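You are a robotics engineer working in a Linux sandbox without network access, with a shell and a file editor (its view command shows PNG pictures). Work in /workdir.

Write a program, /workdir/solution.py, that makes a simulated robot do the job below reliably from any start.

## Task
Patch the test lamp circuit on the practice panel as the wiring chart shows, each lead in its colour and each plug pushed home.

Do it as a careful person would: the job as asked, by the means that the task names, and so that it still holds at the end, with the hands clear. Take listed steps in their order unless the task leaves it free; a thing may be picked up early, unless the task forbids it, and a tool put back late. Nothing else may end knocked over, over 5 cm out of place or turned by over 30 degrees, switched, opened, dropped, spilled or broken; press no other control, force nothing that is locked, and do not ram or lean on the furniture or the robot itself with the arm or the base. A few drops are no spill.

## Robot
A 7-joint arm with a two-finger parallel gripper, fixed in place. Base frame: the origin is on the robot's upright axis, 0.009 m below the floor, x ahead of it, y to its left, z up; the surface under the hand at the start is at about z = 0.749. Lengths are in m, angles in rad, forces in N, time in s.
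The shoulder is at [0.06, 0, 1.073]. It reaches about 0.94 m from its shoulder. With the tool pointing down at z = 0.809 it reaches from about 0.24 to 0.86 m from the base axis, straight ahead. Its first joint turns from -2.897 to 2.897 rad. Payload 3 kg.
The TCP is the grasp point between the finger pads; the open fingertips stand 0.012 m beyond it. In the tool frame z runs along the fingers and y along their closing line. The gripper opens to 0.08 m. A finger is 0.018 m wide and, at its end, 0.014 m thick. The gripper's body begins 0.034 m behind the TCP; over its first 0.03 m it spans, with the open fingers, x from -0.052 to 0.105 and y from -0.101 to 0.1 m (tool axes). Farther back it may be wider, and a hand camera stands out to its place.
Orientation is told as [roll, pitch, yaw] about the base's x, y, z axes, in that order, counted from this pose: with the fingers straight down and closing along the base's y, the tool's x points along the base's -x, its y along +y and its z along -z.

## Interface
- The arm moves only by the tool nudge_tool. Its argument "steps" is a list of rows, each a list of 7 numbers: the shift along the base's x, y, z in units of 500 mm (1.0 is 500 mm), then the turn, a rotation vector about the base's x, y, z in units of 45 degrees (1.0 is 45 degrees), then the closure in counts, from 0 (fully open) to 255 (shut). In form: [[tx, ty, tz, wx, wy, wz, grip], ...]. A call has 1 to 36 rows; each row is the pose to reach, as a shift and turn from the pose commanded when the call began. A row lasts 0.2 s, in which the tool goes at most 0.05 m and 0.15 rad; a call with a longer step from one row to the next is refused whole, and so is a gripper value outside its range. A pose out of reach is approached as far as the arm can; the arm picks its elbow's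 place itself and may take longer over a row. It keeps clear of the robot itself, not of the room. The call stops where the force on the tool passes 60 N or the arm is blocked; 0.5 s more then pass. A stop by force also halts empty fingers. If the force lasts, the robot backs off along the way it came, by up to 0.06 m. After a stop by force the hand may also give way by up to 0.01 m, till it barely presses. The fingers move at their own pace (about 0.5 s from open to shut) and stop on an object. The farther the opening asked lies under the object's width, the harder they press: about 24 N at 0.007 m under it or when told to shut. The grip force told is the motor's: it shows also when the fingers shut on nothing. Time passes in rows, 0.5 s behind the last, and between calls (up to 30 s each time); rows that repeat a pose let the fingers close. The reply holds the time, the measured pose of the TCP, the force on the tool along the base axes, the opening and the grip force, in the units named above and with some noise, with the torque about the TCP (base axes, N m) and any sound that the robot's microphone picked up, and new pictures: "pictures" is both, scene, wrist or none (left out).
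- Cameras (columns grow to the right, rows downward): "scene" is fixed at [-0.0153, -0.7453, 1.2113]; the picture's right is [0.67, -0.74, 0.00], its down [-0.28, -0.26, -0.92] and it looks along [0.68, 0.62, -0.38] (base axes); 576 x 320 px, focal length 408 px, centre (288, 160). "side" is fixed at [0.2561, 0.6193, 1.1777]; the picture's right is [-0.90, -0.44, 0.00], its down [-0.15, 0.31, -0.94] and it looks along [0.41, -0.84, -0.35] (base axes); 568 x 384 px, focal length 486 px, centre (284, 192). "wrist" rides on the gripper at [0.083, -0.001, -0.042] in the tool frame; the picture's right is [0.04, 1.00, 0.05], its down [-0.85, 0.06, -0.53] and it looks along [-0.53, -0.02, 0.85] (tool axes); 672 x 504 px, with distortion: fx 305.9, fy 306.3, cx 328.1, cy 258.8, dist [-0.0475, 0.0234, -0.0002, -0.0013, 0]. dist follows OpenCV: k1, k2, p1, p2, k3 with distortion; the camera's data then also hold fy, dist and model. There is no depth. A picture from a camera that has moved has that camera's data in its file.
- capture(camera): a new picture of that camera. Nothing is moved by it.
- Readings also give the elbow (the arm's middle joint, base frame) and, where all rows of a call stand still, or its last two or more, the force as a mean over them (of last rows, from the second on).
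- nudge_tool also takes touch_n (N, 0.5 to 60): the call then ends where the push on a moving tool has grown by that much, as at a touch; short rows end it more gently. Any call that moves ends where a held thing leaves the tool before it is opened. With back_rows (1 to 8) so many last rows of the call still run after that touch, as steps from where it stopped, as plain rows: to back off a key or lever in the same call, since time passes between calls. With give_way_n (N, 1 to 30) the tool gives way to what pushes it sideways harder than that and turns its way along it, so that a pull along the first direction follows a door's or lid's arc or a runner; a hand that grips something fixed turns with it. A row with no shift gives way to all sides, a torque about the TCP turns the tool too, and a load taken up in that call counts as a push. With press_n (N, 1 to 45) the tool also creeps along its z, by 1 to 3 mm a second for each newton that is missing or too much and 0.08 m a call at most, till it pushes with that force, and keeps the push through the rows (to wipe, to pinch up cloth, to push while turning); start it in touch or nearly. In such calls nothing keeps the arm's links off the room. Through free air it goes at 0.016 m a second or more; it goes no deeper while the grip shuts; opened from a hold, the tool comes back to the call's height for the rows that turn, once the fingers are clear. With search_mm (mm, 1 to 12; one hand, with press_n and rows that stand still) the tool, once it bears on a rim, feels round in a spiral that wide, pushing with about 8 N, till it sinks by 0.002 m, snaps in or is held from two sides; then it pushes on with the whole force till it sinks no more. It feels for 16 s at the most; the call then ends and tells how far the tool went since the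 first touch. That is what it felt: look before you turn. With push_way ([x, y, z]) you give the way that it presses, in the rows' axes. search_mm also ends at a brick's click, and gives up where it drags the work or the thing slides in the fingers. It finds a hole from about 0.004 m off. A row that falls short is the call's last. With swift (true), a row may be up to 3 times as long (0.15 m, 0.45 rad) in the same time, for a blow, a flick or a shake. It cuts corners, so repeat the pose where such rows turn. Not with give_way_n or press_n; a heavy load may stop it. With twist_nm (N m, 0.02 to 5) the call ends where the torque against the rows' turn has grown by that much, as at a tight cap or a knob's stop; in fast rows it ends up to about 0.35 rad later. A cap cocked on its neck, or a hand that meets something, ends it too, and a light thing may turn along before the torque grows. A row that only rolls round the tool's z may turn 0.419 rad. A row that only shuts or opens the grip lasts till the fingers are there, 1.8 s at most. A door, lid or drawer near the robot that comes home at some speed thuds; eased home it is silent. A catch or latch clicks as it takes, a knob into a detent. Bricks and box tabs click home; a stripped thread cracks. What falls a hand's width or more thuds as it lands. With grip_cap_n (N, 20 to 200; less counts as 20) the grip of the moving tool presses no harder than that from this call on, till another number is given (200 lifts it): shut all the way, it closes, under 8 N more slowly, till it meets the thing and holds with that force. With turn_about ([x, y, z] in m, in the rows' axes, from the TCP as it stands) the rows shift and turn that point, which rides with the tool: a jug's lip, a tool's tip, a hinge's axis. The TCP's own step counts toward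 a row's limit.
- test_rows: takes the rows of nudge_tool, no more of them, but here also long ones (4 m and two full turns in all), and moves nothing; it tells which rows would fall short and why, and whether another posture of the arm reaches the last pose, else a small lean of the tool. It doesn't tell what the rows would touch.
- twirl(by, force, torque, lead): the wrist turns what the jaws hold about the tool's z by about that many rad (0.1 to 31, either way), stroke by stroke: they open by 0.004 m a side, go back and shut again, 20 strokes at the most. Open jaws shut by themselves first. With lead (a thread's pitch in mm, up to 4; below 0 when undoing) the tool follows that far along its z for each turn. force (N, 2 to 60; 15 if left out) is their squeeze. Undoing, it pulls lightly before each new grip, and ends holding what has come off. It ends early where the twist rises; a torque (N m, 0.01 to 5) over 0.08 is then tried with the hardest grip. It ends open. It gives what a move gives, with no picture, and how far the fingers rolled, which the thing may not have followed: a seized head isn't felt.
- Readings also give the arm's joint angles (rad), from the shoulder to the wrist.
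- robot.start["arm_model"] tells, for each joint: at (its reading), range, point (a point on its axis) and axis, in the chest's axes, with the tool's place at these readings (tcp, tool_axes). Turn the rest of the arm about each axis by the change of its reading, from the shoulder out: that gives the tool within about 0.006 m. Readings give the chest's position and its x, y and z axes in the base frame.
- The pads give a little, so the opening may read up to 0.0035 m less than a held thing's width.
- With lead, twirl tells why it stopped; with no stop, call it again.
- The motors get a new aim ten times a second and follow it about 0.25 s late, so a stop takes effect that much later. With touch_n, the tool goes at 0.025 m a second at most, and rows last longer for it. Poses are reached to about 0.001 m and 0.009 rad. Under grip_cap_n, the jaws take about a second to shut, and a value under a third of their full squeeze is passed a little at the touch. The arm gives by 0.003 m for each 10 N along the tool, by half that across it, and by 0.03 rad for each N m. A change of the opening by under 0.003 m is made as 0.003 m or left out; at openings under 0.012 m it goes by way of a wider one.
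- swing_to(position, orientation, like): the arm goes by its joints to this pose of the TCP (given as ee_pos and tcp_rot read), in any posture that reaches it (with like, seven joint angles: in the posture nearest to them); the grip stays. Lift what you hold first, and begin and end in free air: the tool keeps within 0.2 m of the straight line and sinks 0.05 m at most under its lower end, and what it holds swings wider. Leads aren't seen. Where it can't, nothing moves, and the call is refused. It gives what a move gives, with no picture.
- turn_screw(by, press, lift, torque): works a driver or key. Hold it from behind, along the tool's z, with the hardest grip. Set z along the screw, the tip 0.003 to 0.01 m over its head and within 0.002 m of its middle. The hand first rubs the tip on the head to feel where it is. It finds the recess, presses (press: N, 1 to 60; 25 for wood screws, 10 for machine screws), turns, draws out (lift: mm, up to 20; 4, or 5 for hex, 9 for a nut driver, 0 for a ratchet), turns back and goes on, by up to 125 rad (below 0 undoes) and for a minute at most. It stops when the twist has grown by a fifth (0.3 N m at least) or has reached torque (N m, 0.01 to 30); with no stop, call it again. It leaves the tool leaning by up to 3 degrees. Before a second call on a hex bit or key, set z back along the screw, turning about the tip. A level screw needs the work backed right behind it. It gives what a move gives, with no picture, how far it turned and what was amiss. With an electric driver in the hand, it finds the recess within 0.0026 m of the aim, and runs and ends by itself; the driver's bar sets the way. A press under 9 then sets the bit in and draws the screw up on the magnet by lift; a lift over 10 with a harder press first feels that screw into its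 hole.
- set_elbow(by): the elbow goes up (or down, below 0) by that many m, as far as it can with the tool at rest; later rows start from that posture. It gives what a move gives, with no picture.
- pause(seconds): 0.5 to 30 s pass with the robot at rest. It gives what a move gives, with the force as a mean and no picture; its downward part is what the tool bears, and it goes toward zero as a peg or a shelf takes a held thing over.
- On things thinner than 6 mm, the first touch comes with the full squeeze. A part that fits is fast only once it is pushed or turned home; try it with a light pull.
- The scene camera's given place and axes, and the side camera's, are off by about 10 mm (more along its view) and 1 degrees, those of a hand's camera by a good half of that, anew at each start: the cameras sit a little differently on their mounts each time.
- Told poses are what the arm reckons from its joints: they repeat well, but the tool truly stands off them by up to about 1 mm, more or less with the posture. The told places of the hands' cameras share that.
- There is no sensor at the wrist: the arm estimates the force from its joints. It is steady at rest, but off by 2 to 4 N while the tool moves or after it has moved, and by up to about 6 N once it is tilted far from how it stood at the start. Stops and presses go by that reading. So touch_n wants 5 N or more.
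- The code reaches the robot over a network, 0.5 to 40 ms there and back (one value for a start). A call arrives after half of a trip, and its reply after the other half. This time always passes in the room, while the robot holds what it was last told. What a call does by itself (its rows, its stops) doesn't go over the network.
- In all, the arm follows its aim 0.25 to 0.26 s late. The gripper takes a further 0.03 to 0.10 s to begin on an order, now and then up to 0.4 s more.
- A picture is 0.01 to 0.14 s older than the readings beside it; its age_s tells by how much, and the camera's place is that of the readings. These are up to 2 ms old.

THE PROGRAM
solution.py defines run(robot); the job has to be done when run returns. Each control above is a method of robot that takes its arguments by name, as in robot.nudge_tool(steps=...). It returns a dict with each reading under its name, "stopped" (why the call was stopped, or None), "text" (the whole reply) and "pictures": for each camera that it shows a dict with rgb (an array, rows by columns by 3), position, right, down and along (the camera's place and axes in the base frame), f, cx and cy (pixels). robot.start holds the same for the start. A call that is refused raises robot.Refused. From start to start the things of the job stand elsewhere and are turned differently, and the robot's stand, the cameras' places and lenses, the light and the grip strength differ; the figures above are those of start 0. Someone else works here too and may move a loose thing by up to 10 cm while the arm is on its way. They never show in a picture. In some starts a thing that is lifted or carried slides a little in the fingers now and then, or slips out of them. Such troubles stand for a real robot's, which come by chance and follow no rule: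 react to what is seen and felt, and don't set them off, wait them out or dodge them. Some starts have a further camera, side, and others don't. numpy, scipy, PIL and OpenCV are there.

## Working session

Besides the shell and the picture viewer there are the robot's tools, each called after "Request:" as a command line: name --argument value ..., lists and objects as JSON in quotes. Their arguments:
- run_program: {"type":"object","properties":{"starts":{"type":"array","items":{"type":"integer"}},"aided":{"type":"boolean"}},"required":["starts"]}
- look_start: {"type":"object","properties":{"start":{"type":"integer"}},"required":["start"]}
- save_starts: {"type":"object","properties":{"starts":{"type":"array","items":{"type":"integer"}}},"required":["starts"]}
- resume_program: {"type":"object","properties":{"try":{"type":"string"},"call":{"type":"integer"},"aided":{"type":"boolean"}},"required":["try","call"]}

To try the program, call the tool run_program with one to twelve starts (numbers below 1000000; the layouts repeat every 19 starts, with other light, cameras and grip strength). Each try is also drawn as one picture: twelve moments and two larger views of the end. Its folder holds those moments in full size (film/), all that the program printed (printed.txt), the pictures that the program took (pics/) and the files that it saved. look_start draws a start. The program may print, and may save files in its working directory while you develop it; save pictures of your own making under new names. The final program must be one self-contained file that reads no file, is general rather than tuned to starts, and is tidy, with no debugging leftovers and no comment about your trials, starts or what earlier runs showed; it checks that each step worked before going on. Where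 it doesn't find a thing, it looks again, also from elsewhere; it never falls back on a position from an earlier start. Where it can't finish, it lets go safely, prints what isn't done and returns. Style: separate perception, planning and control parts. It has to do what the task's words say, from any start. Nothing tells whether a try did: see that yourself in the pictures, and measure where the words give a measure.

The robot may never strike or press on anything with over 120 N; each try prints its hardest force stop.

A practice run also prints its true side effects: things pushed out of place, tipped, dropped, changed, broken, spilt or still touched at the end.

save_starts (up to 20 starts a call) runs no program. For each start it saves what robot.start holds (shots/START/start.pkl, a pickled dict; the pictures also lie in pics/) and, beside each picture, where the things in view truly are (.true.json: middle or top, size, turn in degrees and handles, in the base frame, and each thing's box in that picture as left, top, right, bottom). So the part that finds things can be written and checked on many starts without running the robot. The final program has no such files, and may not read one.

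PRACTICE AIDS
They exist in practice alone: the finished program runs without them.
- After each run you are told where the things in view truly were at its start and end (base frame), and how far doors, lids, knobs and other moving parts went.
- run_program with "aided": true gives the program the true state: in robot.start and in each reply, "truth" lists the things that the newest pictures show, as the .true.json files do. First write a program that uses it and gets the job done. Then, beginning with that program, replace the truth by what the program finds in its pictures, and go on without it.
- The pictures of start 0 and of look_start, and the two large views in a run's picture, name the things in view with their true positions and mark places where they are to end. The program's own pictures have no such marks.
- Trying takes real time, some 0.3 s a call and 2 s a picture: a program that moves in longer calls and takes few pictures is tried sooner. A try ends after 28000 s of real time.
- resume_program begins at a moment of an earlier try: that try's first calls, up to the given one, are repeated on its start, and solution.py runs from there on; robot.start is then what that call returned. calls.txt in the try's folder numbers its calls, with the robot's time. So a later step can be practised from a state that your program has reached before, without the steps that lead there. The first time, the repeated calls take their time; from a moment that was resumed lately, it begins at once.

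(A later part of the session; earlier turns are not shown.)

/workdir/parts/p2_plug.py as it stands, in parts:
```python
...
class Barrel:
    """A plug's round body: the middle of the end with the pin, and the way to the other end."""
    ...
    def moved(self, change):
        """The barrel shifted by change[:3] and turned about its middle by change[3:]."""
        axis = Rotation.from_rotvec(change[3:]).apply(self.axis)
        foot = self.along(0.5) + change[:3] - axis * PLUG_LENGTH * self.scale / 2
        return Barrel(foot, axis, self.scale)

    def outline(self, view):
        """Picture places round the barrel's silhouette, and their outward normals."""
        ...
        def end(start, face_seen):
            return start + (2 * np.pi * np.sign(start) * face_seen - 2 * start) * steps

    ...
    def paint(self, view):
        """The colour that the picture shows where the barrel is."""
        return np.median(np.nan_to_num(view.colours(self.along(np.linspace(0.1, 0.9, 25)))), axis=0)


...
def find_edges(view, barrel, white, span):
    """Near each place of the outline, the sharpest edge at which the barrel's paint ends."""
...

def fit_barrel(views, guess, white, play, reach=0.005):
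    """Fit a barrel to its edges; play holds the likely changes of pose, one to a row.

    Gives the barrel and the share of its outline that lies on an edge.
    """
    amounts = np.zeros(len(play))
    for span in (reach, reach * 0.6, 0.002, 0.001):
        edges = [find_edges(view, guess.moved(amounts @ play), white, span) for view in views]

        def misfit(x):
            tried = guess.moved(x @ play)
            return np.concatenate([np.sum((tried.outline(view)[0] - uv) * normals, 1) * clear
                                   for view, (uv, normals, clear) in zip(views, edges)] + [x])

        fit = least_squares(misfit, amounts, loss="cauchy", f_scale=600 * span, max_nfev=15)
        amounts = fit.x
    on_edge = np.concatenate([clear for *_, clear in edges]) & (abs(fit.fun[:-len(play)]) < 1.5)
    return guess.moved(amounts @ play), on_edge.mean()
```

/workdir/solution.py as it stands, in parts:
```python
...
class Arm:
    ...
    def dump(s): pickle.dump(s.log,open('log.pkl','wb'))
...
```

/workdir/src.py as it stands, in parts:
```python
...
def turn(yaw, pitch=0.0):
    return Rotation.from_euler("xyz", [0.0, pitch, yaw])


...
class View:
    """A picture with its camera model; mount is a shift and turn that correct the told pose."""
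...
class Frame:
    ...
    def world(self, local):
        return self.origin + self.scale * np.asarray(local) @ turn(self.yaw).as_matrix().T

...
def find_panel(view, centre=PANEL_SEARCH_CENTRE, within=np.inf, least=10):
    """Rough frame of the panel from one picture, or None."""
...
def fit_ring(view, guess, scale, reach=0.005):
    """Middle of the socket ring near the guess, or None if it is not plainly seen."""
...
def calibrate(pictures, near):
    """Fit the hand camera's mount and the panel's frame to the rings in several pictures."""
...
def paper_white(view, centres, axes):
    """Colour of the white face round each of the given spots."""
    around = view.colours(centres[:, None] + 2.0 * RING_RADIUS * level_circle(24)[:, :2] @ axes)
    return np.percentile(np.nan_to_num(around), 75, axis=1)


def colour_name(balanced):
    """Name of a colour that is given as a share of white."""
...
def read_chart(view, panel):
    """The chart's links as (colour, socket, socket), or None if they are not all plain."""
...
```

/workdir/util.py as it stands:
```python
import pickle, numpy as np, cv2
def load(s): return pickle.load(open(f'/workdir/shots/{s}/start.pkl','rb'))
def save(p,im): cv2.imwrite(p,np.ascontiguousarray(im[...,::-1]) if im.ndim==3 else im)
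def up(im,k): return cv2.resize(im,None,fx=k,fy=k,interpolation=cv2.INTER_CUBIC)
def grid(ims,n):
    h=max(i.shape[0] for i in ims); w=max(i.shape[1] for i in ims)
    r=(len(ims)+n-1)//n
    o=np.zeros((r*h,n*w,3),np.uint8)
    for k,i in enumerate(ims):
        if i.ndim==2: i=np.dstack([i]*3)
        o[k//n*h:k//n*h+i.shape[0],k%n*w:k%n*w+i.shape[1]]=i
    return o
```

```bash
cd /workdir; python3 - <<'E'
p='parts/p2_plug.py'; s=open(p).read()
s=s.replace("def fit_barrel(views, guess, white, play, reach=0.005):","def fit_barrel(views, guess, white, play, reach=0.005, part=slice(None)):")
s=s.replace("""        edges = [find_edges(view, guess.moved(amounts @ play), white, span) for view in views]
""","""        barrel = guess.moved(amounts @ play)
        edges = [[item[part] for item in find_edges(view, barrel, white, span)] for view in views]
""")
s=s.replace("""            return np.concatenate([np.sum((tried.outline(view)[0] - uv) * normals, 1) * clear
                                   for view, (uv, normals, clear) in zip(views, edges)] + [x])
""","""            errors = [np.sum((tried.outline(view)[0][part] - uv) * normals, 1) * clear
                      for view, (uv, normals, clear) in zip(views, edges)]
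            return np.concatenate(errors + [x])
""")
s+='''
def standing_plug(view, hole, scale, white):
    """Colour and foot of a plug that stands at or near the hole, or None."""
    above_shade = slice(18, -4)
    barrel, share = fit_barrel([view], Barrel(hole, UP, scale), white, np.eye(6)[:2] * 0.005,
                               part=above_shade)
    return (colour_name(barrel.paint(view) / white), barrel.foot, share) if share > 0.5 else None

'''
open(p,'w').write(s)
E
cat > parts/p4_arm.py <<'E'

# --------------------------------------------------------------------------------------------
# Control
# --------------------------------------------------------------------------------------------

class Arm:
    """Moves the tool through poses of the base frame and keeps the newest readings."""

    def __init__(self, robot):
        self.robot, self.reading = robot, robot.start
        self.aim, self.aim_attitude = self.position, self.attitude
        self.closure = 0.0

    @property
    def position(self):
        return np.array(self.reading["ee_pos"])

    @property
    def attitude(self):
        return Rotation.from_euler("xyz", self.reading["tcp_rot"])

    @property
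    def force(self):
        return np.array(self.reading.get("mean force", self.reading["contact_force"]))

    def heard(self, sound):
        return any("heard" in line and sound in line for line in self.reading["text"].splitlines())

    def send(self, poses, **options):
        """One call with a row for each pose; True if it ran to its end."""
        rows = [[*(position - self.aim) / 0.5,
                 *(attitude * self.aim_attitude.inv()).as_rotvec() / (np.pi / 4), self.closure]
                for position, attitude in poses]
        self.reading = self.robot.nudge_tool(steps=np.array(rows).tolist(), **options)
        if self.reading["stopped"] or "press_n" in options:
            self.aim, self.aim_attitude = self.position, self.attitude
        else:
            self.aim, self.aim_attitude = poses[-1]
        return not self.reading["stopped"]

    def move(self, way, attitude=None, pace=0.045, rest=1, look=False, **options):
        """Go through the points of the way, turning evenly; pace is the travel in one row."""
        points = np.vstack([self.aim, way])
        start = self.aim_attitude
        swing = np.zeros(3) if attitude is None else (attitude * start.inv()).as_rotvec()
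        travel = np.r_[0, np.cumsum(np.linalg.norm(np.diff(points, axis=0), axis=1) + 1e-6)]
        count = int(np.ceil(max(travel[-1] / pace, np.linalg.norm(swing) / 0.14)))
        strides = np.r_[0.5, np.ones(count - 1), 0.5]
        poses = [(np.array([np.interp(share * travel[-1], travel, c) for c in points.T]),
                  Rotation.from_rotvec(share * swing) * start)
                 for share in np.r_[np.cumsum(strides) / strides.sum(), np.ones(rest)]]
        while len(poses) > 36:
            if not self.send(poses[:30], **options):
                return False
            poses = poses[30:]
        return self.send(poses, pictures="wrist" if look else "none", **options)

    def rezero(self):
        """In free air, after a touch: take the measured pose for the commanded one."""
        self.aim, self.aim_attitude = self.position, self.attitude

    def set_opening(self, width):
        self.closure = float(np.round(255 * (1 - width / 0.08)))

    def grip(self, width):
        self.set_opening(width)
        self.send([(self.aim, self.aim_attitude)])

    def press(self, force, rows=5, **options):
        self.send([(self.aim, self.aim_attitude)] * rows, press_n=force, **options)

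E
cat > harness.py <<'E'

_run = run
def run(robot):
    import pickle, traceback, inspect
    log = []
    def pack(name, kw, r):
        r = dict(r); r['pictures'] = {k: {**v, 'rgb': cv2.imencode('.png', v['rgb'])[1]} for k, v in r.get('pictures', {}).items()}
        where = [f.function for f in inspect.stack(0)[2:9] if f.function not in ('send', 'move', 'run', '<module>')]
        log.append((name, kw, r, where))
    class Proxy:
        start = {k: v for k, v in robot.start.items() if k != 'truth'}; Refused = robot.Refused
        def __getattr__(self, name):
            def call(**kw):
                r = getattr(robot, name)(**kw); pack(name, kw, r)
                return {k: v for k, v in r.items() if k != 'truth'}
            return call
    import builtins
    globals()['print'] = lambda *a, **k: builtins.print(f'[{len(log)-1}]', *a, **k)
    np.set_printoptions(precision=4, suppress=True, linewidth=200)
    pack('start', {}, robot.start)
    try:
        _run(Proxy())
    finally:
        pickle.dump(log, open('log.pkl', 'wb'))
E
cat > exp1.py <<'E'
def run(robot):
    arm=Arm(robot); pic=lambda: arm.reading['pictures']['wrist']
    F=find_panel(View(pic()))
    for az in (0,.5,-.5):
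        if F is None:
            arm.move([turn(az).apply([.5,0,1.08])],turn(az),rest=2,look=True); F=find_panel(View(pic()))
    pics=[]
    for p,ya,pi in (((0,0,.17),0,.4),((0.02,.04,.13),.7,0),((0,0,.08),0,0),((0.02,-.04,.13),-.7,0),((-.04,0,.2),0,-.2)):
        arm.move([F.world(p)],turn(F.yaw+ya,pi),rest=2,look=True); pics.append(pic())
    m,F=calibrate(pics,F.origin); print(m,F); B=turn(F.yaw); s=F.scale
    w=np.median(paper_white(View(pics[0],m),F.world(SOCKETS),np.eye(3)[:2]),axis=0)
    arm.move([F.world([.04,0,.24])],turn(F.yaw,-.44),rest=2,look=True); print(read_chart(View(pic(),m),F))
    holes=[]
    for H in RACK_HOLES:
        arm.move([F.world(H.mean(0)+[.06,0,.15])],B,rest=2,look=True); v=View(pic(),m); H=F.world(H)
        P=[standing_plug(v,h,s,w) for h in H]; print([p and (p[0],round(p[2],1)) for p in P])
        d=np.median([p[1]-h for p,h in zip(P,H) if p],axis=0); print(B.inv().apply(d)); holes+=list(H+d)
    G=PLUG_LENGTH*s-.0045
    def move(h,t,via=(),rack=False):
        h=holes[h]; T=holes[t] if rack else F.world(SOCKETS[t]); top=lambda p:np.r_[p[:2],F.origin[2]+.09]
        arm.set_opening(.023)
        arm.move([top(h),h+UP*.065],B,rest=2,look=True); p=standing_plug(View(pic(),m),h,s,w)
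        print('pick',p and (p[0],B.inv().apply(p[1]-h),round(p[2],2)))
        arm.move([h+UP*G],pace=.015); arm.grip(0)
        arm.move([h+UP*(G+.025)],pace=.012,rest=0)
        if not arm.move([top(h),*[F.world(x) for x in via],top(T)],pace=.03,rest=2,look=True) or arm.reading['gripper_width']<.008:
            print('LOST',arm.reading['stopped']); arm.grip(.023); arm.move([arm.position+UP*.05],look=True); return
        if not rack:
            r=fit_ring(View(pic(),m),T,s); print('ring',None if r is None else B.inv().apply(r-T))
            if r is not None: T=r
        arm.move([T+UP*(G+.020)],pace=.02,rest=1)
        ok=arm.move([T+UP*(G+(0.001 if rack else .008))],pace=.004,touch_n=9,rest=0)
        if not ok: print('rim',arm.position-T-UP*G,arm.force); arm.press(10,search_mm=4); print(arm.reading['text'][-300:])
        if not rack:
            for f in (30,42):
                arm.press(f,rows=3); print('press',f,B.inv().apply(arm.position-T-UP*G),arm.force,arm.heard('snap'))
                if arm.heard('snap'): break
        arm.grip(.023); arm.move([arm.aim+UP*.075],pace=.03,rest=2,look=True); arm.rezero()
        arm.move([top(T)],B,rest=0)
    var=int(round(robot.start['pictures']['wrist']['f']*10))%3; print('variant',var)
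    # sockets: 0 Lamp1 1 Lamp2 2 Amm1 3 Amm2 4 Reg1 5 Reg2 6 N 7 L 8 F1 9 F2 10 S1 11 S2
    move(6,9); move(7,10)
    move(5,6); move(4,0)
    move(11,11); move(10,5)
    if var==0:
        move(2,7); move(3,8,[(-.03,.22,.17),(.07,.02,.2)])
        move(0,3); move(1,4,[(-.04,.15,.17),(-.03,-.12,.2)])
        move(8,7,rack=True); move(9,2); move(7,1,[(-.04,-.15,.17),(-.03,.1,.2)])
    elif var==1:
        move(3,7); move(2,8,[(-.03,.22,.17),(.07,.02,.2)])
        move(1,3); move(0,4,[(-.04,.15,.17),(-.03,-.18,.18)])
        move(8,6,rack=True); move(9,2); move(6,1,[(-.04,-.15,.17),(-.03,.1,.2)])
    else:
        move(2,7); move(3,8,[(.03,.22,.1),(.09,.06,.1)])
        move(0,3); move(1,4,[(-.01,.17,.1),(0,-.2,.1)])
        move(8,6,rack=True); move(9,7,rack=True); move(6,2); move(7,1,[(-.01,-.17,.1),(0,.06,.1)])
    arm.set_opening(.08); arm.move([F.world([.02,0,.17])],turn(F.yaw,.3),rest=2,look=True)
E
cat parts/p[0-4]*.py exp1.py harness.py > solution.py; cat >> util.py <<'E'
def loadlog(d):
    L=pickle.load(open(d+'/log.pkl','rb'))
    class Lazy(dict):
        def __getitem__(s,k):
            v=dict.__getitem__(s,k)
            return cv2.imdecode(v,1) if k=='rgb' else v
    for n,kw,r,w in L: r['pictures']={k:Lazy(v) for k,v in r['pictures'].items()}
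    return L
E
```

```text
(no output)
```

Request:
run_program --starts '[9,10,11,12,13,14,15,16,17,18]' --aided true

```text
start 9: the program ran to its end; ended at 318 s after 168 calls; force stops 2, the hardest at 80 N; side effects: none; picture: runs/005_start9/film.png
truly, at the start (base frame, m): red patch lead middle [0.606, 0.249, 0.767]; red patch plug middle [0.518, 0.222, 0.782], turned -82.0 degrees; red patch plug middle [0.512, 0.26, 0.782], turned -82.0 degrees; red patch lead middle [0.69, -0.247, 0.767]; red patch plug middle [0.598, -0.252, 0.782], turned -78.0 degrees; red patch plug middle [0.605, -0.29, 0.782], turned -79.0 degrees; yellow patch lead middle [0.616, 0.187, 0.767]; yellow patch plug middle [0.531, 0.146, 0.782], turned -79.0 degrees; yellow patch plug middle [0.524, 0.184, 0.782], turned -79.0 degrees; yellow patch lead middle [0.718, -0.415, 0.767]; yellow patch plug middle [0.624, -0.405, 0.782], turned -82.0 degrees; yellow patch plug middle [0.63, -0.443, 0.782], turned -82.0 degrees; blue patch lead middle [0.703, -0.325, 0.767]; blue patch plug middle [0.611, -0.328, 0.782], turned -78.0 degrees; blue patch plug middle [0.618, -0.366, 0.782], turned -79.0 degrees; black patch lead middle [0.593, 0.326, 0.767]
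truly, at the end (base frame, m): red patch lead middle [0.771, 0.031, 0.795]; red patch plug middle [0.683, 0.052, 0.81], turned -84.0 degrees; red patch plug middle [0.693, -0.008, 0.811], turned -110.0 degrees; red patch lead middle [0.791, -0.083, 0.791]; red patch plug middle [0.7, -0.053, 0.811], turned -76.0 degrees; red patch plug middle [0.711, -0.113, 0.805], turned -53.0 degrees; yellow patch lead middle [0.684, -0.072, 0.824]; yellow patch plug middle [0.607, -0.069, 0.811], turned -76.0 degrees; yellow patch plug middle [0.617, -0.128, 0.805], turned -120.0 degrees; yellow patch lead middle [0.705, -0.209, 0.793]; yellow patch plug middle [0.625, -0.174, 0.811], turned -50.0 degrees; yellow patch plug middle [0.718, -0.158, 0.811], turned -86.0 degrees; blue patch lead middle [0.674, 0.026, 0.808]; blue patch plug middle [0.589, 0.036, 0.805], turned -36.0 degrees; blue patch plug middle [0.599, -0.023, 0.811], turned -76.0 degrees; black patch lead middle [0.654, 0.137, 0.793]
, -0.0002,  0.    ]), np.float64(0.88))
[88] ring [0.0009 0.0004 0.    ]
[90] rim [-0.0003 -0.0001  0.0129] [-1.6  0.   3.7]
[91] nt since the first touch: [-0.0003, 0.0008, -0.005]
chest position: [0.0, -0.0, 1.073]
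chest axes: [[1.0, 0.0, 0.0], [0.0, 1.0, 0.0], [0.0, 0.0, 1.0]]
stops so far: 1, the hardest at 78 N
stopped in row 5: it sank and bears again, or is held from two sides; the commanded pose is now the measured one
[92] press 30 [0.0015 0.0003 0.0052] [-7.22 -0.11 18.78] False
[93] press 42 [0.0021 0.0005 0.0025] [-11.79   0.19  36.1 ] False
[97] pick ('red', array([-0.0003, -0.0007,  0.    ]), np.float64(0.82))
[101] ring [0.0012 0.0006 0.    ]
[104] press 30 [ 0.001  -0.0003  0.007 ] [-6.73  0.62 19.4 ] False
[105] press 42 [ 0.002  -0.0004  0.004 ] [-12.89   0.55  35.46] False
[109] pick ('yellow', array([-0.0011,  0.0002,  0.    ]), np.float64(0.91))
[113] ring [0.0012 0.001  0.    ]
[116] press 30 [ 0.0008 -0.0007  0.006 ] [-8.11  2.73 18.15] False
[117] press 42 [ 0.0016 -0.0007  0.0035] [-12.45   3.11  36.5 ] False
[121] pick ('yellow', array([-0.0011, -0.0006,  0.    ]), np.float64(0.85))
[125] ring [0.0013 0.001  0.    ]
[127] rim [-0.0003 -0.0005  0.0117] [0.2 1.2 4.2]
[128] rst touch: [-0.0005, 0.0002, -0.0051]
chest position: [-0.0001, 0.0002, 1.0731]
chest axes: [[1.0, 0.0, 0.0001], [0.0, 1.0, 0.0], [-0.0001, 0.0, 1.0]]
stops so far: 1, the hardest at 78 N
stopped in row 5: it sank and bears again, or is held from two sides; the commanded pose is now the measured one
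[129] press 30 [ 0.001  -0.0001  0.0043] [-4.07  1.88 18.77] False
[130] press 42 [ 0.0012 -0.0006 -0.0016] [-8.86  3.53 33.27] True
[134] pick ('blue', array([-0.0012, -0.0005,  0.    ]), np.float64(0.97))
[144] pick ('blue', array([-0.001 , -0.0001,  0.    ]), np.float64(0.94))
[148] ring [0.0014 0.0005 0.    ]
[151] press 30 [ 0.0012 -0.0005  0.0053] [-5.72  0.83 18.56] False
[152] press 42 [ 0.0019 -0.0005  0.0027] [-10.69   0.1   35.85] False
[156] pick ('blue', array([-0.004 ,  0.0034,  0.    ]), np.float64(0.65))
[160] ring [0.0015 0.0003 0.    ]
[162] rim [ 0.0006 -0.0006  0.0152] [0.5 0.  1.2]
[163] rst touch: [0.0002, -0.0001, -0.0074]
chest position: [0.0002, -0.0002, 1.0729]
chest axes: [[1.0, 0.0, -0.0001], [0.0, 1.0, 0.0], [0.0001, 0.0, 1.0]]
stops so far: 2, the hardest at 80 N
stopped in row 5: it sank and bears again, or is held from two sides; the commanded pose is now the measured one
[164] press 30 [ 0.002  -0.0004 -0.0004] [-2.75 -0.39 13.79] True

start 10: the program ran to its end; ended at 288 s after 165 calls; force stops 0; side effects: none; picture: runs/005_start10/film.png
truly, at the start (base frame, m): red patch lead middle [0.644, 0.213, 0.772]; red patch plug middle [0.554, 0.198, 0.787], turned -90.0 degrees; red patch plug middle [0.553, 0.236, 0.787], turned -90.0 degrees; red patch lead middle [0.664, -0.279, 0.772]; red patch plug middle [0.572, -0.271, 0.787], turned -85.0 degrees; red patch plug middle [0.574, -0.309, 0.787], turned -86.0 degrees; yellow patch lead middle [0.646, 0.153, 0.772]; yellow patch plug middle [0.557, 0.122, 0.787], turned -86.0 degrees; yellow patch plug middle [0.555, 0.16, 0.787], turned -86.0 degrees; yellow patch lead middle [0.67, -0.43, 0.772]; yellow patch plug middle [0.578, -0.422, 0.787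], turned -86.0 degrees; yellow patch plug middle [0.58, -0.46, 0.787], turned -86.0 degrees; blue patch lead middle [0.666, -0.354, 0.772]; blue patch plug middle [0.575, -0.347, 0.787], turned -86.0 degrees; blue patch plug middle [0.577, -0.384, 0.787], turned -86.0 degrees; black patch lead middle [0.641, 0.296, 0.772]
truly, at the end (base frame, m): red patch lead middle [0.773, -0.011, 0.797]; red patch plug middle [0.69, 0.012, 0.809], turned -91.0 degrees; red patch plug middle [0.693, -0.047, 0.809], turned -121.0 degrees; red patch lead middle [0.784, -0.132, 0.799]; red patch plug middle [0.695, -0.092, 0.809], turned -86.0 degrees; red patch plug middle [0.697, -0.151, 0.809], turned -60.0 degrees; yellow patch lead middle [0.672, -0.093, 0.812]; yellow patch plug middle [0.602, -0.096, 0.809], turned -81.0 degrees; yellow patch plug middle [0.604, -0.155, 0.809], turned -116.0 degrees; yellow patch lead middle [0.681, -0.243, 0.797]; yellow patch plug middle [0.606, -0.2, 0.809], turned -53.0 degrees; yellow patch plug middle [0.699, -0.196, 0.809], turned -86.0 degrees; blue patch lead middle [0.641, -0.062, 0.82]; blue patch plug middle [0.6, -0.05, 0.809], turned -100.0 degrees; blue patch plug middle [0.598, 0.008, 0.809], turned -48.0 degrees; black patch lead middle [0.652, 0.086, 0.801]
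t since the first touch: [-0.0003, 0.0002, -0.0059]
chest position: [-0.0001, 0.0, 1.0729]
chest axes: [[1.0, 0.0, 0.0], [0.0, 1.0, 0.0], [0.0, 0.0, 1.0]]
heard: snap
stopped in row 5: it sank and bears again, or is held from two sides; the commanded pose is now the measured one
[61] press 30 [-0.0007  0.0003  0.0009] [-8.73  2.06 20.4 ] False
[62] press 42 [-0.0007  0.0002  0.0009] [-16.9    5.07  39.63] False
[66] pick ('yellow', array([-0.0008,  0.0019,  0.    ]), np.float64(0.59))
[70] ring [ 0.0001 -0.0005  0.    ]
[72] rim [0.0001 0.0004 0.0144] [0.  0.1 1.2]
[73]  of: [3.142, -3.84]
the tool went since the first touch: [-0.0005, -0.0001, -0.0116]
chest position: [-0.0001, -0.0, 1.073]
chest axes: [[1.0, 0.0, 0.0], [0.0, 1.0, 0.0], [0.0, 0.0, 1.0]]
stopped in row 5: it sank and bears again, or is held from two sides; the commanded pose is now the measured one
[74] press 30 [-0.0003  0.      0.0006] [-8.66  2.81 19.3 ] True
[78] pick ('red', array([-0.0022, -0.0003,  0.    ]), np.float64(0.97))
[82] ring [-0.0005 -0.0003  0.    ]
[85] press 30 [0.0009 0.0002 0.001 ] [-2.79 -0.5  11.9 ] True
[89] pick ('red', array([-0.0013, -0.0007,  0.    ]), np.float64(0.88))
[93] ring [-0.0002 -0.0001  0.    ]
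[95] rim [ 0.0006 -0.0001  0.0151] [-1.6 -1.3 -1.2]
[96] , -4.014]
the tool went since the first touch: [-0.0007, -0.0002, -0.0111]
chest position: [0.0002, -0.0001, 1.0731]
chest axes: [[1.0, 0.0, -0.0001], [0.0, 1.0, 0.0], [0.0001, 0.0, 1.0]]
stopped in row 5: it sank and bears again, or is held from two sides; the commanded pose is now the measured one
[97] press 30 [-0.0003 -0.0001  0.0011] [-9.06  1.62 16.92] True
[101] pick ('yellow', array([-0.002 , -0.0006,  0.    ]), np.float64(0.79))
[105] ring [-0.0001 -0.0004  0.    ]
[108] press 30 [ 0.0011 -0.0002 -0.0003] [-4.68  2.42 12.42] True
[112] pick ('yellow', array([-0.0023, -0.001 ,  0.    ]), np.float64(0.85))
[116] ring [-0.0003 -0.0006  0.    ]
[119] press 30 [0.     0.0003 0.0005] [-4.67 -0.47 13.26] True
[123] pick ('blue', array([-0.002 , -0.0002,  0.    ]), np.float64(0.88))
[133] pick ('blue', array([-0.002 , -0.0002,  0.    ]), np.float64(0.88))
[143] pick ('blue', array([-0.0023,  0.0001,  0.    ]), np.float64(1.0))
[147] ring [-0.     -0.0001  0.    ]
[150] press 30 [-0.0001  0.0003  0.0015] [-6.38 -0.56 14.07] True
[154] pick ('blue', array([-0.0049, -0.0016,  0.    ]), np.float64(0.62))
[158] ring [-0.0006 -0.0002  0.    ]
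[161] press 30 [ 0.0009 -0.0003  0.0011] [-3.06 -1.52 13.92] True

start 11: the program ran to its end; ended at 292 s after 166 calls; force stops 0; side effects: none; picture: runs/005_start11/film.png
truly, at the start (base frame, m): red patch lead middle [0.615, 0.368, 0.775]; red patch plug middle [0.529, 0.329, 0.791], turned -81.0 degrees; red patch plug middle [0.524, 0.369, 0.791], turned -81.0 degrees; red patch lead middle [0.686, -0.163, 0.775]; red patch plug middle [0.593, -0.162, 0.791], turned -80.0 degrees; red patch plug middle [0.599, -0.202, 0.791], turned -81.0 degrees; yellow patch lead middle [0.628, 0.275, 0.775]; yellow patch plug middle [0.539, 0.25, 0.791], turned -84.0 degrees; yellow patch plug middle [0.534, 0.29, 0.791], turned -84.0 degrees; yellow patch lead middle [0.706, -0.322, 0.775]; yellow patch plug middle [0.614, -0.321, 0.791], turned -81.0 degrees; yellow patch plug middle [0.62, -0.361, 0.791], turned -81.0 degrees; blue patch lead middle [0.698, -0.258, 0.775]; blue patch plug middle [0.604, -0.242, 0.791], turned -84.0 degrees; blue patch plug middle [0.609, -0.281, 0.791], turned -85.0 degrees; black patch lead middle [0.607, 0.432, 0.775]
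truly, at the end (base frame, m): red patch lead middle [0.772, 0.155, 0.821]; red patch plug middle [0.691, 0.147, 0.814], turned -90.0 degrees; red patch plug middle [0.699, 0.086, 0.82], turned -67.0 degrees; red patch lead middle [0.799, 0.022, 0.815]; red patch plug middle [0.705, 0.038, 0.814], turned -78.0 degrees; red patch plug middle [0.713, -0.024, 0.814], turned -51.0 degrees; yellow patch lead middle [0.675, 0.03, 0.841]; yellow patch plug middle [0.608, 0.025, 0.814], turned -69.0 degrees; yellow patch plug middle [0.616, -0.036, 0.814], turned -128.0 degrees; yellow patch lead middle [0.693, -0.118, 0.809]; yellow patch plug middle [0.622, -0.084, 0.814], turned -23.0 degrees; yellow patch plug middle [0.72, -0.071, 0.814], turned -83.0 degrees; blue patch lead middle [0.678, 0.115, 0.824]; blue patch plug middle [0.602, 0.073, 0.815], turned -73.0 degrees; blue patch plug middle [0.594, 0.134, 0.814], turned -17.0 degrees; black patch lead middle [0.648, 0.217, 0.815]
 ('black', array([-0.0034, -0.0038,  0.    ]), np.float64(0.62))
[46] ring [0.0002 0.0003 0.    ]
[49] press 30 [ 0.     -0.      0.0011] [-6.83 -0.89 14.68] True
[53] pick ('yellow', array([-0.0022,  0.    ,  0.    ]), np.float64(0.88))
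[57] ring [-0.     -0.0005  0.    ]
[60] press 30 [0.0002 0.0002 0.0006] [-5.83  0.35 13.69] True
[64] pick None
[68] ring [-0.0005 -0.0002  0.    ]
[71] press 30 [ 0.001  -0.0004  0.0002] [-5.9  -0.23 12.  ] True
[75] pick ('red', array([-0.0027, -0.0002,  0.    ]), np.float64(1.0))
[79] ring [0.0001 0.0003 0.    ]
[82] press 30 [ 0.0008 -0.      0.0011] [-4.32 -1.52 12.85] True
[86] pick ('red', array([-0.0002, -0.0008,  0.    ]), np.float64(0.82))
[90] ring [ 0.0002 -0.0001  0.    ]
[92] rim [-0.0003  0.0011  0.0104] [-1.6 -0.2  1.6]
[93] z of: [2.618, -4.189]
the tool went since the first touch: [-0.0002, 0.0001, -0.003]
chest position: [-0.0, 0.0001, 1.0731]
chest axes: [[1.0, 0.0, 0.0], [0.0, 1.0, 0.0], [0.0, 0.0, 1.0]]
stopped in row 5: it sank and bears again, or is held from two sides; the commanded pose is now the measured one
[94] press 30 [0.     0.001  0.0068] [-11.99  -1.42  20.36] False
[95] press 42 [0.     0.0009 0.0068] [-21.1   -2.77  39.78] False
[99] pick ('yellow', array([-0.0027, -0.0002,  0.    ]), np.float64(1.0))
[103] ring [ 0.0001 -0.      0.    ]
[106] press 30 [0.0008 0.0001 0.001 ] [-4.42 -1.04 14.49] True
[110] pick ('yellow', array([-0.0057,  0.0032,  0.    ]), np.float64(0.53))
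[114] ring [-0.     -0.0003  0.    ]
[117] press 30 [0.0024 0.0001 0.0012] [-2.85  0.5  13.98] True
[121] pick ('blue', array([-0.0028,  0.0003,  0.    ]), np.float64(1.0))
[131] pick None
[141] pick ('blue', array([-0.0056,  0.0016,  0.    ]), np.float64(0.91))
[145] ring [-0.0002  0.0002  0.    ]
[147] rim [ 0.0004 -0.0004  0.0157] [-0.7 -1.9 -0.7]
[148] : [2.793, -4.363]
the tool went since the first touch: [0.0004, -0.0001, -0.0049]
chest position: [0.0002, -0.0001, 1.0729]
chest axes: [[1.0, 0.0, 0.0], [0.0, 1.0, 0.0], [0.0, 0.0, 1.0]]
stopped in row 5: it sank and bears again, or is held from two sides; the commanded pose is now the measured one
[149] press 30 [ 0.0016 -0.0004  0.0082] [-3.61 -2.27 19.56] False
[150] press 42 [ 0.0033 -0.0005  0.0007] [-2.48 -0.04 30.09] True
[154] pick ('blue', array([-0.0049,  0.001 ,  0.    ]), np.float64(0.91))
[158] ring [-0.0002  0.0003  0.    ]
[161] press 30 [0.002  0.     0.0044] [-4.3  -0.56 17.58] False
[162] press 42 [0.0029 0.0001 0.0002] [-5.86 -0.4  32.43] True

start 12: the program ran to its end; ended at 279 s after 156 calls; force stops 0; side effects: none; picture: runs/005_start12/film.png
truly, at the start (base frame, m): red patch lead middle [0.584, 0.393, 0.767]; red patch plug middle [0.497, 0.365, 0.782], turned -82.0 degrees; red patch plug middle [0.49, 0.404, 0.782], turned -82.0 degrees; red patch lead middle [0.675, -0.116, 0.767]; red patch plug middle [0.582, -0.113, 0.782], turned -80.0 degrees; red patch plug middle [0.589, -0.152, 0.782], turned -80.0 degrees; yellow patch lead middle [0.595, 0.33, 0.767]; yellow patch plug middle [0.511, 0.288, 0.782], turned -78.0 degrees; yellow patch plug middle [0.503, 0.326, 0.782], turned -78.0 degrees; yellow patch lead middle [0.703, -0.271, 0.767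]; yellow patch plug middle [0.609, -0.267, 0.782], turned -80.0 degrees; yellow patch plug middle [0.616, -0.306, 0.782], turned -80.0 degrees; blue patch lead middle [0.687, -0.186, 0.767]; blue patch plug middle [0.596, -0.19, 0.782], turned -78.0 degrees; blue patch plug middle [0.603, -0.229, 0.782], turned -78.0 degrees; black patch lead middle [0.569, 0.478, 0.767]
truly, at the end (base frame, m): red patch lead middle [0.741, 0.195, 0.8]; red patch plug middle [0.674, 0.134, 0.805], turned -107.0 degrees; red patch plug middle [0.663, 0.194, 0.805], turned -89.0 degrees; red patch lead middle [0.776, 0.059, 0.797]; red patch plug middle [0.682, 0.088, 0.805], turned -75.0 degrees; red patch plug middle [0.693, 0.028, 0.805], turned -50.0 degrees; yellow patch lead middle [0.667, 0.027, 0.808]; yellow patch plug middle [0.598, 0.011, 0.805], turned -104.0 degrees; yellow patch plug middle [0.588, 0.07, 0.805], turned -80.0 degrees; yellow patch lead middle [0.689, -0.068, 0.793]; yellow patch plug middle [0.607, -0.036, 0.805], turned -40.0 degrees; yellow patch plug middle [0.701, -0.018, 0.805], turned -80.0 degrees; blue patch lead middle [0.657, 0.167, 0.805]; blue patch plug middle [0.568, 0.176, 0.809], turned -55.0 degrees; blue patch plug middle [0.579, 0.117, 0.805], turned -65.0 degrees; black patch lead middle [0.618, 0.278, 0.793]
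3] True
[21] pick ('red', array([-0.0014,  0.0006,  0.    ]), np.float64(0.88))
[25] ring [-0.0003 -0.0002  0.    ]
[28] press 30 [ 0.0009 -0.0002  0.0001] [-6.42 -0.25 14.65] True
[32] pick ('black', array([-0.0014, -0.0003,  0.    ]), np.float64(0.94))
[36] ring [ 0.0002 -0.0004  0.    ]
[39] press 30 [ 0.0009 -0.0002  0.0008] [-3.57  0.32 12.92] True
[43] pick ('black', array([-0.0008, -0.0034,  0.    ]), np.float64(0.56))
[47] ring [ 0.0002 -0.0001  0.    ]
[50] press 30 [ 0.0004 -0.      0.0003] [-6.14 -1.24 13.32] True
[54] pick ('yellow', array([-0.0019,  0.0002,  0.    ]), np.float64(0.82))
[58] ring [-0.0003 -0.0001  0.    ]
[61] press 30 [ 0.0006 -0.0004  0.0005] [-4.85  0.98 13.24] True
[65] pick ('yellow', array([-0.0008,  0.0013,  0.    ]), np.float64(0.91))
[69] ring [-0.0002 -0.0001  0.    ]
[72] press 30 [ 0.0004 -0.0001  0.0008] [-4.35  0.39 15.  ] True
[76] pick ('red', array([-0.0011,  0.0002,  0.    ]), np.float64(0.97))
[80] ring [ 0.0001 -0.0006  0.    ]
[83] press 30 [ 0.0015 -0.0001  0.005 ] [-5.55 -0.02 18.21] False
[84] press 42 [ 0.003  -0.0002 -0.009 ] [-4.98 -0.97 24.25] True
[88] pick ('red', array([-0.0012, -0.0042,  0.    ]), np.float64(0.62))
[92] ring [-0.0001 -0.0004  0.    ]
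[95] press 30 [ 0.0014 -0.      0.0064] [-6.09  1.48 18.78] False
[96] press 42 [ 0.0022 -0.0001 -0.0039] [-6.38 -0.17 28.06] True
[100] pick ('yellow', array([-0.0016, -0.0002,  0.    ]), np.float64(0.91))
[104] ring [-0.0001 -0.0001  0.    ]
[107] press 30 [ 0.0008 -0.0001  0.0003] [-3.2   1.37 13.73] True
[111] pick None
[115] ring [-0. -0.  0.]
[118] press 30 [ 0.0011 -0.0003  0.0009] [-1.77  2.61 13.29] True
[122] pick ('blue', array([-0.0021, -0.    ,  0.    ]), np.float64(0.94))
[132] pick ('blue', array([-0.0017, -0.0006,  0.    ]), np.float64(0.91))
[136] ring [ 0.0003 -0.0003  0.    ]
[139] press 30 [ 0.001  -0.0001  0.0007] [-4.57  0.26 13.95] True
[143] pick ('blue', array([-0.0044,  0.0042,  0.    ]), np.float64(0.59))
[147] ring [ 0.0003 -0.0002  0.    ]
[149] rim [0.0005 0.0005 0.0146] [-1.2  0.5  4.4]
[150]  of: [2.618, -4.538]
the tool went since the first touch: [0.0041, -0.0007, -0.0057]
chest position: [-0.0, 0.0002, 1.0729]
chest axes: [[1.0, 0.0, 0.0], [0.0, 1.0, 0.0], [0.0, 0.0, 1.0]]
stopped in row 5: it sank and bears again, or is held from two sides; the commanded pose is now the measured one
[151] press 30 [ 0.0046 -0.0013  0.0049] [-6.94 -1.24 22.1 ] False
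[152] press 42 [ 0.0054 -0.0014  0.0019] [-9.51 -3.45 36.19] False

start 13: the program ran to its end; ended at 294 s after 165 calls; force stops 0; side effects: none; picture: runs/005_start13/film.png
truly, at the start (base frame, m): red patch lead middle [0.636, 0.224, 0.772]; red patch plug middle [0.547, 0.193, 0.787], turned -86.0 degrees; red patch plug middle [0.545, 0.231, 0.787], turned -85.0 degrees; red patch lead middle [0.661, -0.286, 0.772]; red patch plug middle [0.569, -0.278, 0.787], turned -85.0 degrees; red patch plug middle [0.571, -0.316, 0.787], turned -86.0 degrees; yellow patch lead middle [0.64, 0.147, 0.772]; yellow patch plug middle [0.551, 0.117, 0.787], turned -85.0 degrees; yellow patch plug middle [0.549, 0.155, 0.787], turned -85.0 degrees; yellow patch lead middle [0.669, -0.444, 0.772]; yellow patch plug middle [0.577, -0.43, 0.787], turned -87.0 degrees; yellow patch plug middle [0.579, -0.468, 0.787], turned -87.0 degrees; blue patch lead middle [0.665, -0.375, 0.772]; blue patch plug middle [0.573, -0.354, 0.787], turned -89.0 degrees; blue patch plug middle [0.575, -0.392, 0.787], turned -90.0 degrees; black patch lead middle [0.634, 0.292, 0.772]
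truly, at the end (base frame, m): red patch lead middle [0.772, -0.024, 0.81]; red patch plug middle [0.686, 0.007, 0.809], turned -92.0 degrees; red patch plug middle [0.688, -0.052, 0.809], turned -122.0 degrees; red patch lead middle [0.782, -0.122, 0.808]; red patch plug middle [0.69, -0.097, 0.809], turned -85.0 degrees; red patch plug middle [0.693, -0.156, 0.809], turned -56.0 degrees; yellow patch lead middle [0.652, -0.088, 0.824]; yellow patch plug middle [0.597, -0.101, 0.809], turned -74.0 degrees; yellow patch plug middle [0.6, -0.16, 0.809], turned -131.0 degrees; yellow patch lead middle [0.671, -0.248, 0.802]; yellow patch plug middle [0.602, -0.206, 0.809], turned -42.0 degrees; yellow patch plug middle [0.695, -0.201, 0.809], turned -91.0 degrees; blue patch lead middle [0.659, -0.049, 0.836]; blue patch plug middle [0.595, -0.056, 0.81], turned -107.0 degrees; blue patch plug middle [0.593, 0.003, 0.809], turned -51.0 degrees; black patch lead middle [0.659, 0.089, 0.805]
 [0.001  0.0001 0.001 ] [-3.52  1.57 11.97] True
[64] pick None
[68] ring [-0.0005 -0.0003  0.    ]
[71] press 30 [ 0.0011 -0.0002  0.0006] [-2.81  2.18 12.92] True
[75] pick ('red', array([-0.002 , -0.0005,  0.    ]), np.float64(0.91))
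[79] ring [-0.0004 -0.0002  0.    ]
[82] press 30 [0.0001 0.0002 0.0002] [-3.95  1.8  12.08] True
[86] pick ('red', array([-0.001 , -0.0009,  0.    ]), np.float64(0.88))
[90] ring [-0.0005  0.0001  0.    ]
[93] press 30 [-0.0002 -0.0001  0.0009] [-5.26  1.09 12.75] True
[97] pick ('yellow', array([-0.0014, -0.0005,  0.    ]), np.float64(1.0))
[101] ring [-0.0002 -0.0002  0.    ]
[103] rim [0.0006 0.0001 0.0151] [0.6 0.8 1.1]
[104]  of: [2.967, -4.014]
the tool went since the first touch: [-0.0005, -0.0001, -0.0102]
chest position: [0.0, 0.0001, 1.0731]
chest axes: [[1.0, 0.0, 0.0], [0.0, 1.0, 0.0], [0.0, 0.0, 1.0]]
stopped in row 5: it sank and bears again, or is held from two sides; the commanded pose is now the measured one
[105] press 30 [ 0.0003 -0.0002  0.001 ] [-6.91  2.43 17.98] True
[109] pick ('yellow', array([-0.0045,  0.0028,  0.    ]), np.float64(0.65))
[113] ring [-0.0007 -0.0002  0.    ]
[115] rim [-0.0002  0.0002  0.0147] [-1.2  0.4 -0.3]
[116] z of: [3.142, -4.014]
the tool went since the first touch: [0.0034, 0.0003, -0.0074]
chest position: [0.0, -0.0001, 1.0731]
chest axes: [[1.0, 0.0, 0.0], [0.0, 1.0, 0.0], [0.0, 0.0, 1.0]]
stopped in row 5: it sank and bears again, or is held from two sides; the commanded pose is now the measured one
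[117] press 30 [ 0.0029 -0.      0.0009] [-5.04  2.39 19.52] True
[121] pick ('blue', array([-0.0016, -0.0004,  0.    ]), np.float64(1.0))
[131] pick ('blue', array([-0.0029, -0.0009,  0.    ]), np.float64(0.91))
[141] pick ('blue', array([-0.0049,  0.0008,  0.    ]), np.float64(0.97))
[145] ring [-0.0008 -0.0001  0.    ]
[147] rim [ 0.0022 -0.0003  0.0168] [ 1.7 -2.3 -1.1]
[148]  of: [2.967, -4.189]
the tool went since the first touch: [-0.0019, -0.0005, -0.0061]
chest position: [0.0001, -0.0, 1.073]
chest axes: [[1.0, 0.0, 0.0], [0.0, 1.0, 0.0], [0.0, 0.0, 1.0]]
stopped in row 5: it sank and bears again, or is held from two sides; the commanded pose is now the measured one
[149] press 30 [ 0.0023 -0.0003  0.0013] [ 2.05  0.03 11.42] True
[153] pick ('blue', array([0.0027, 0.0022, 0.    ]), np.float64(0.74))
[157] ring [-0.0006  0.0002  0.    ]
[160] press 30 [0.0004 0.     0.0086] [-9.7  -0.79 22.25] False
[161] press 42 [ 0.0004 -0.0001 -0.0054] [-8.78  0.03 22.82] True

start 14: the program ran to its end; ended at 297 s after 162 calls; force stops 0; side effects: none; picture: runs/005_start14/film.png
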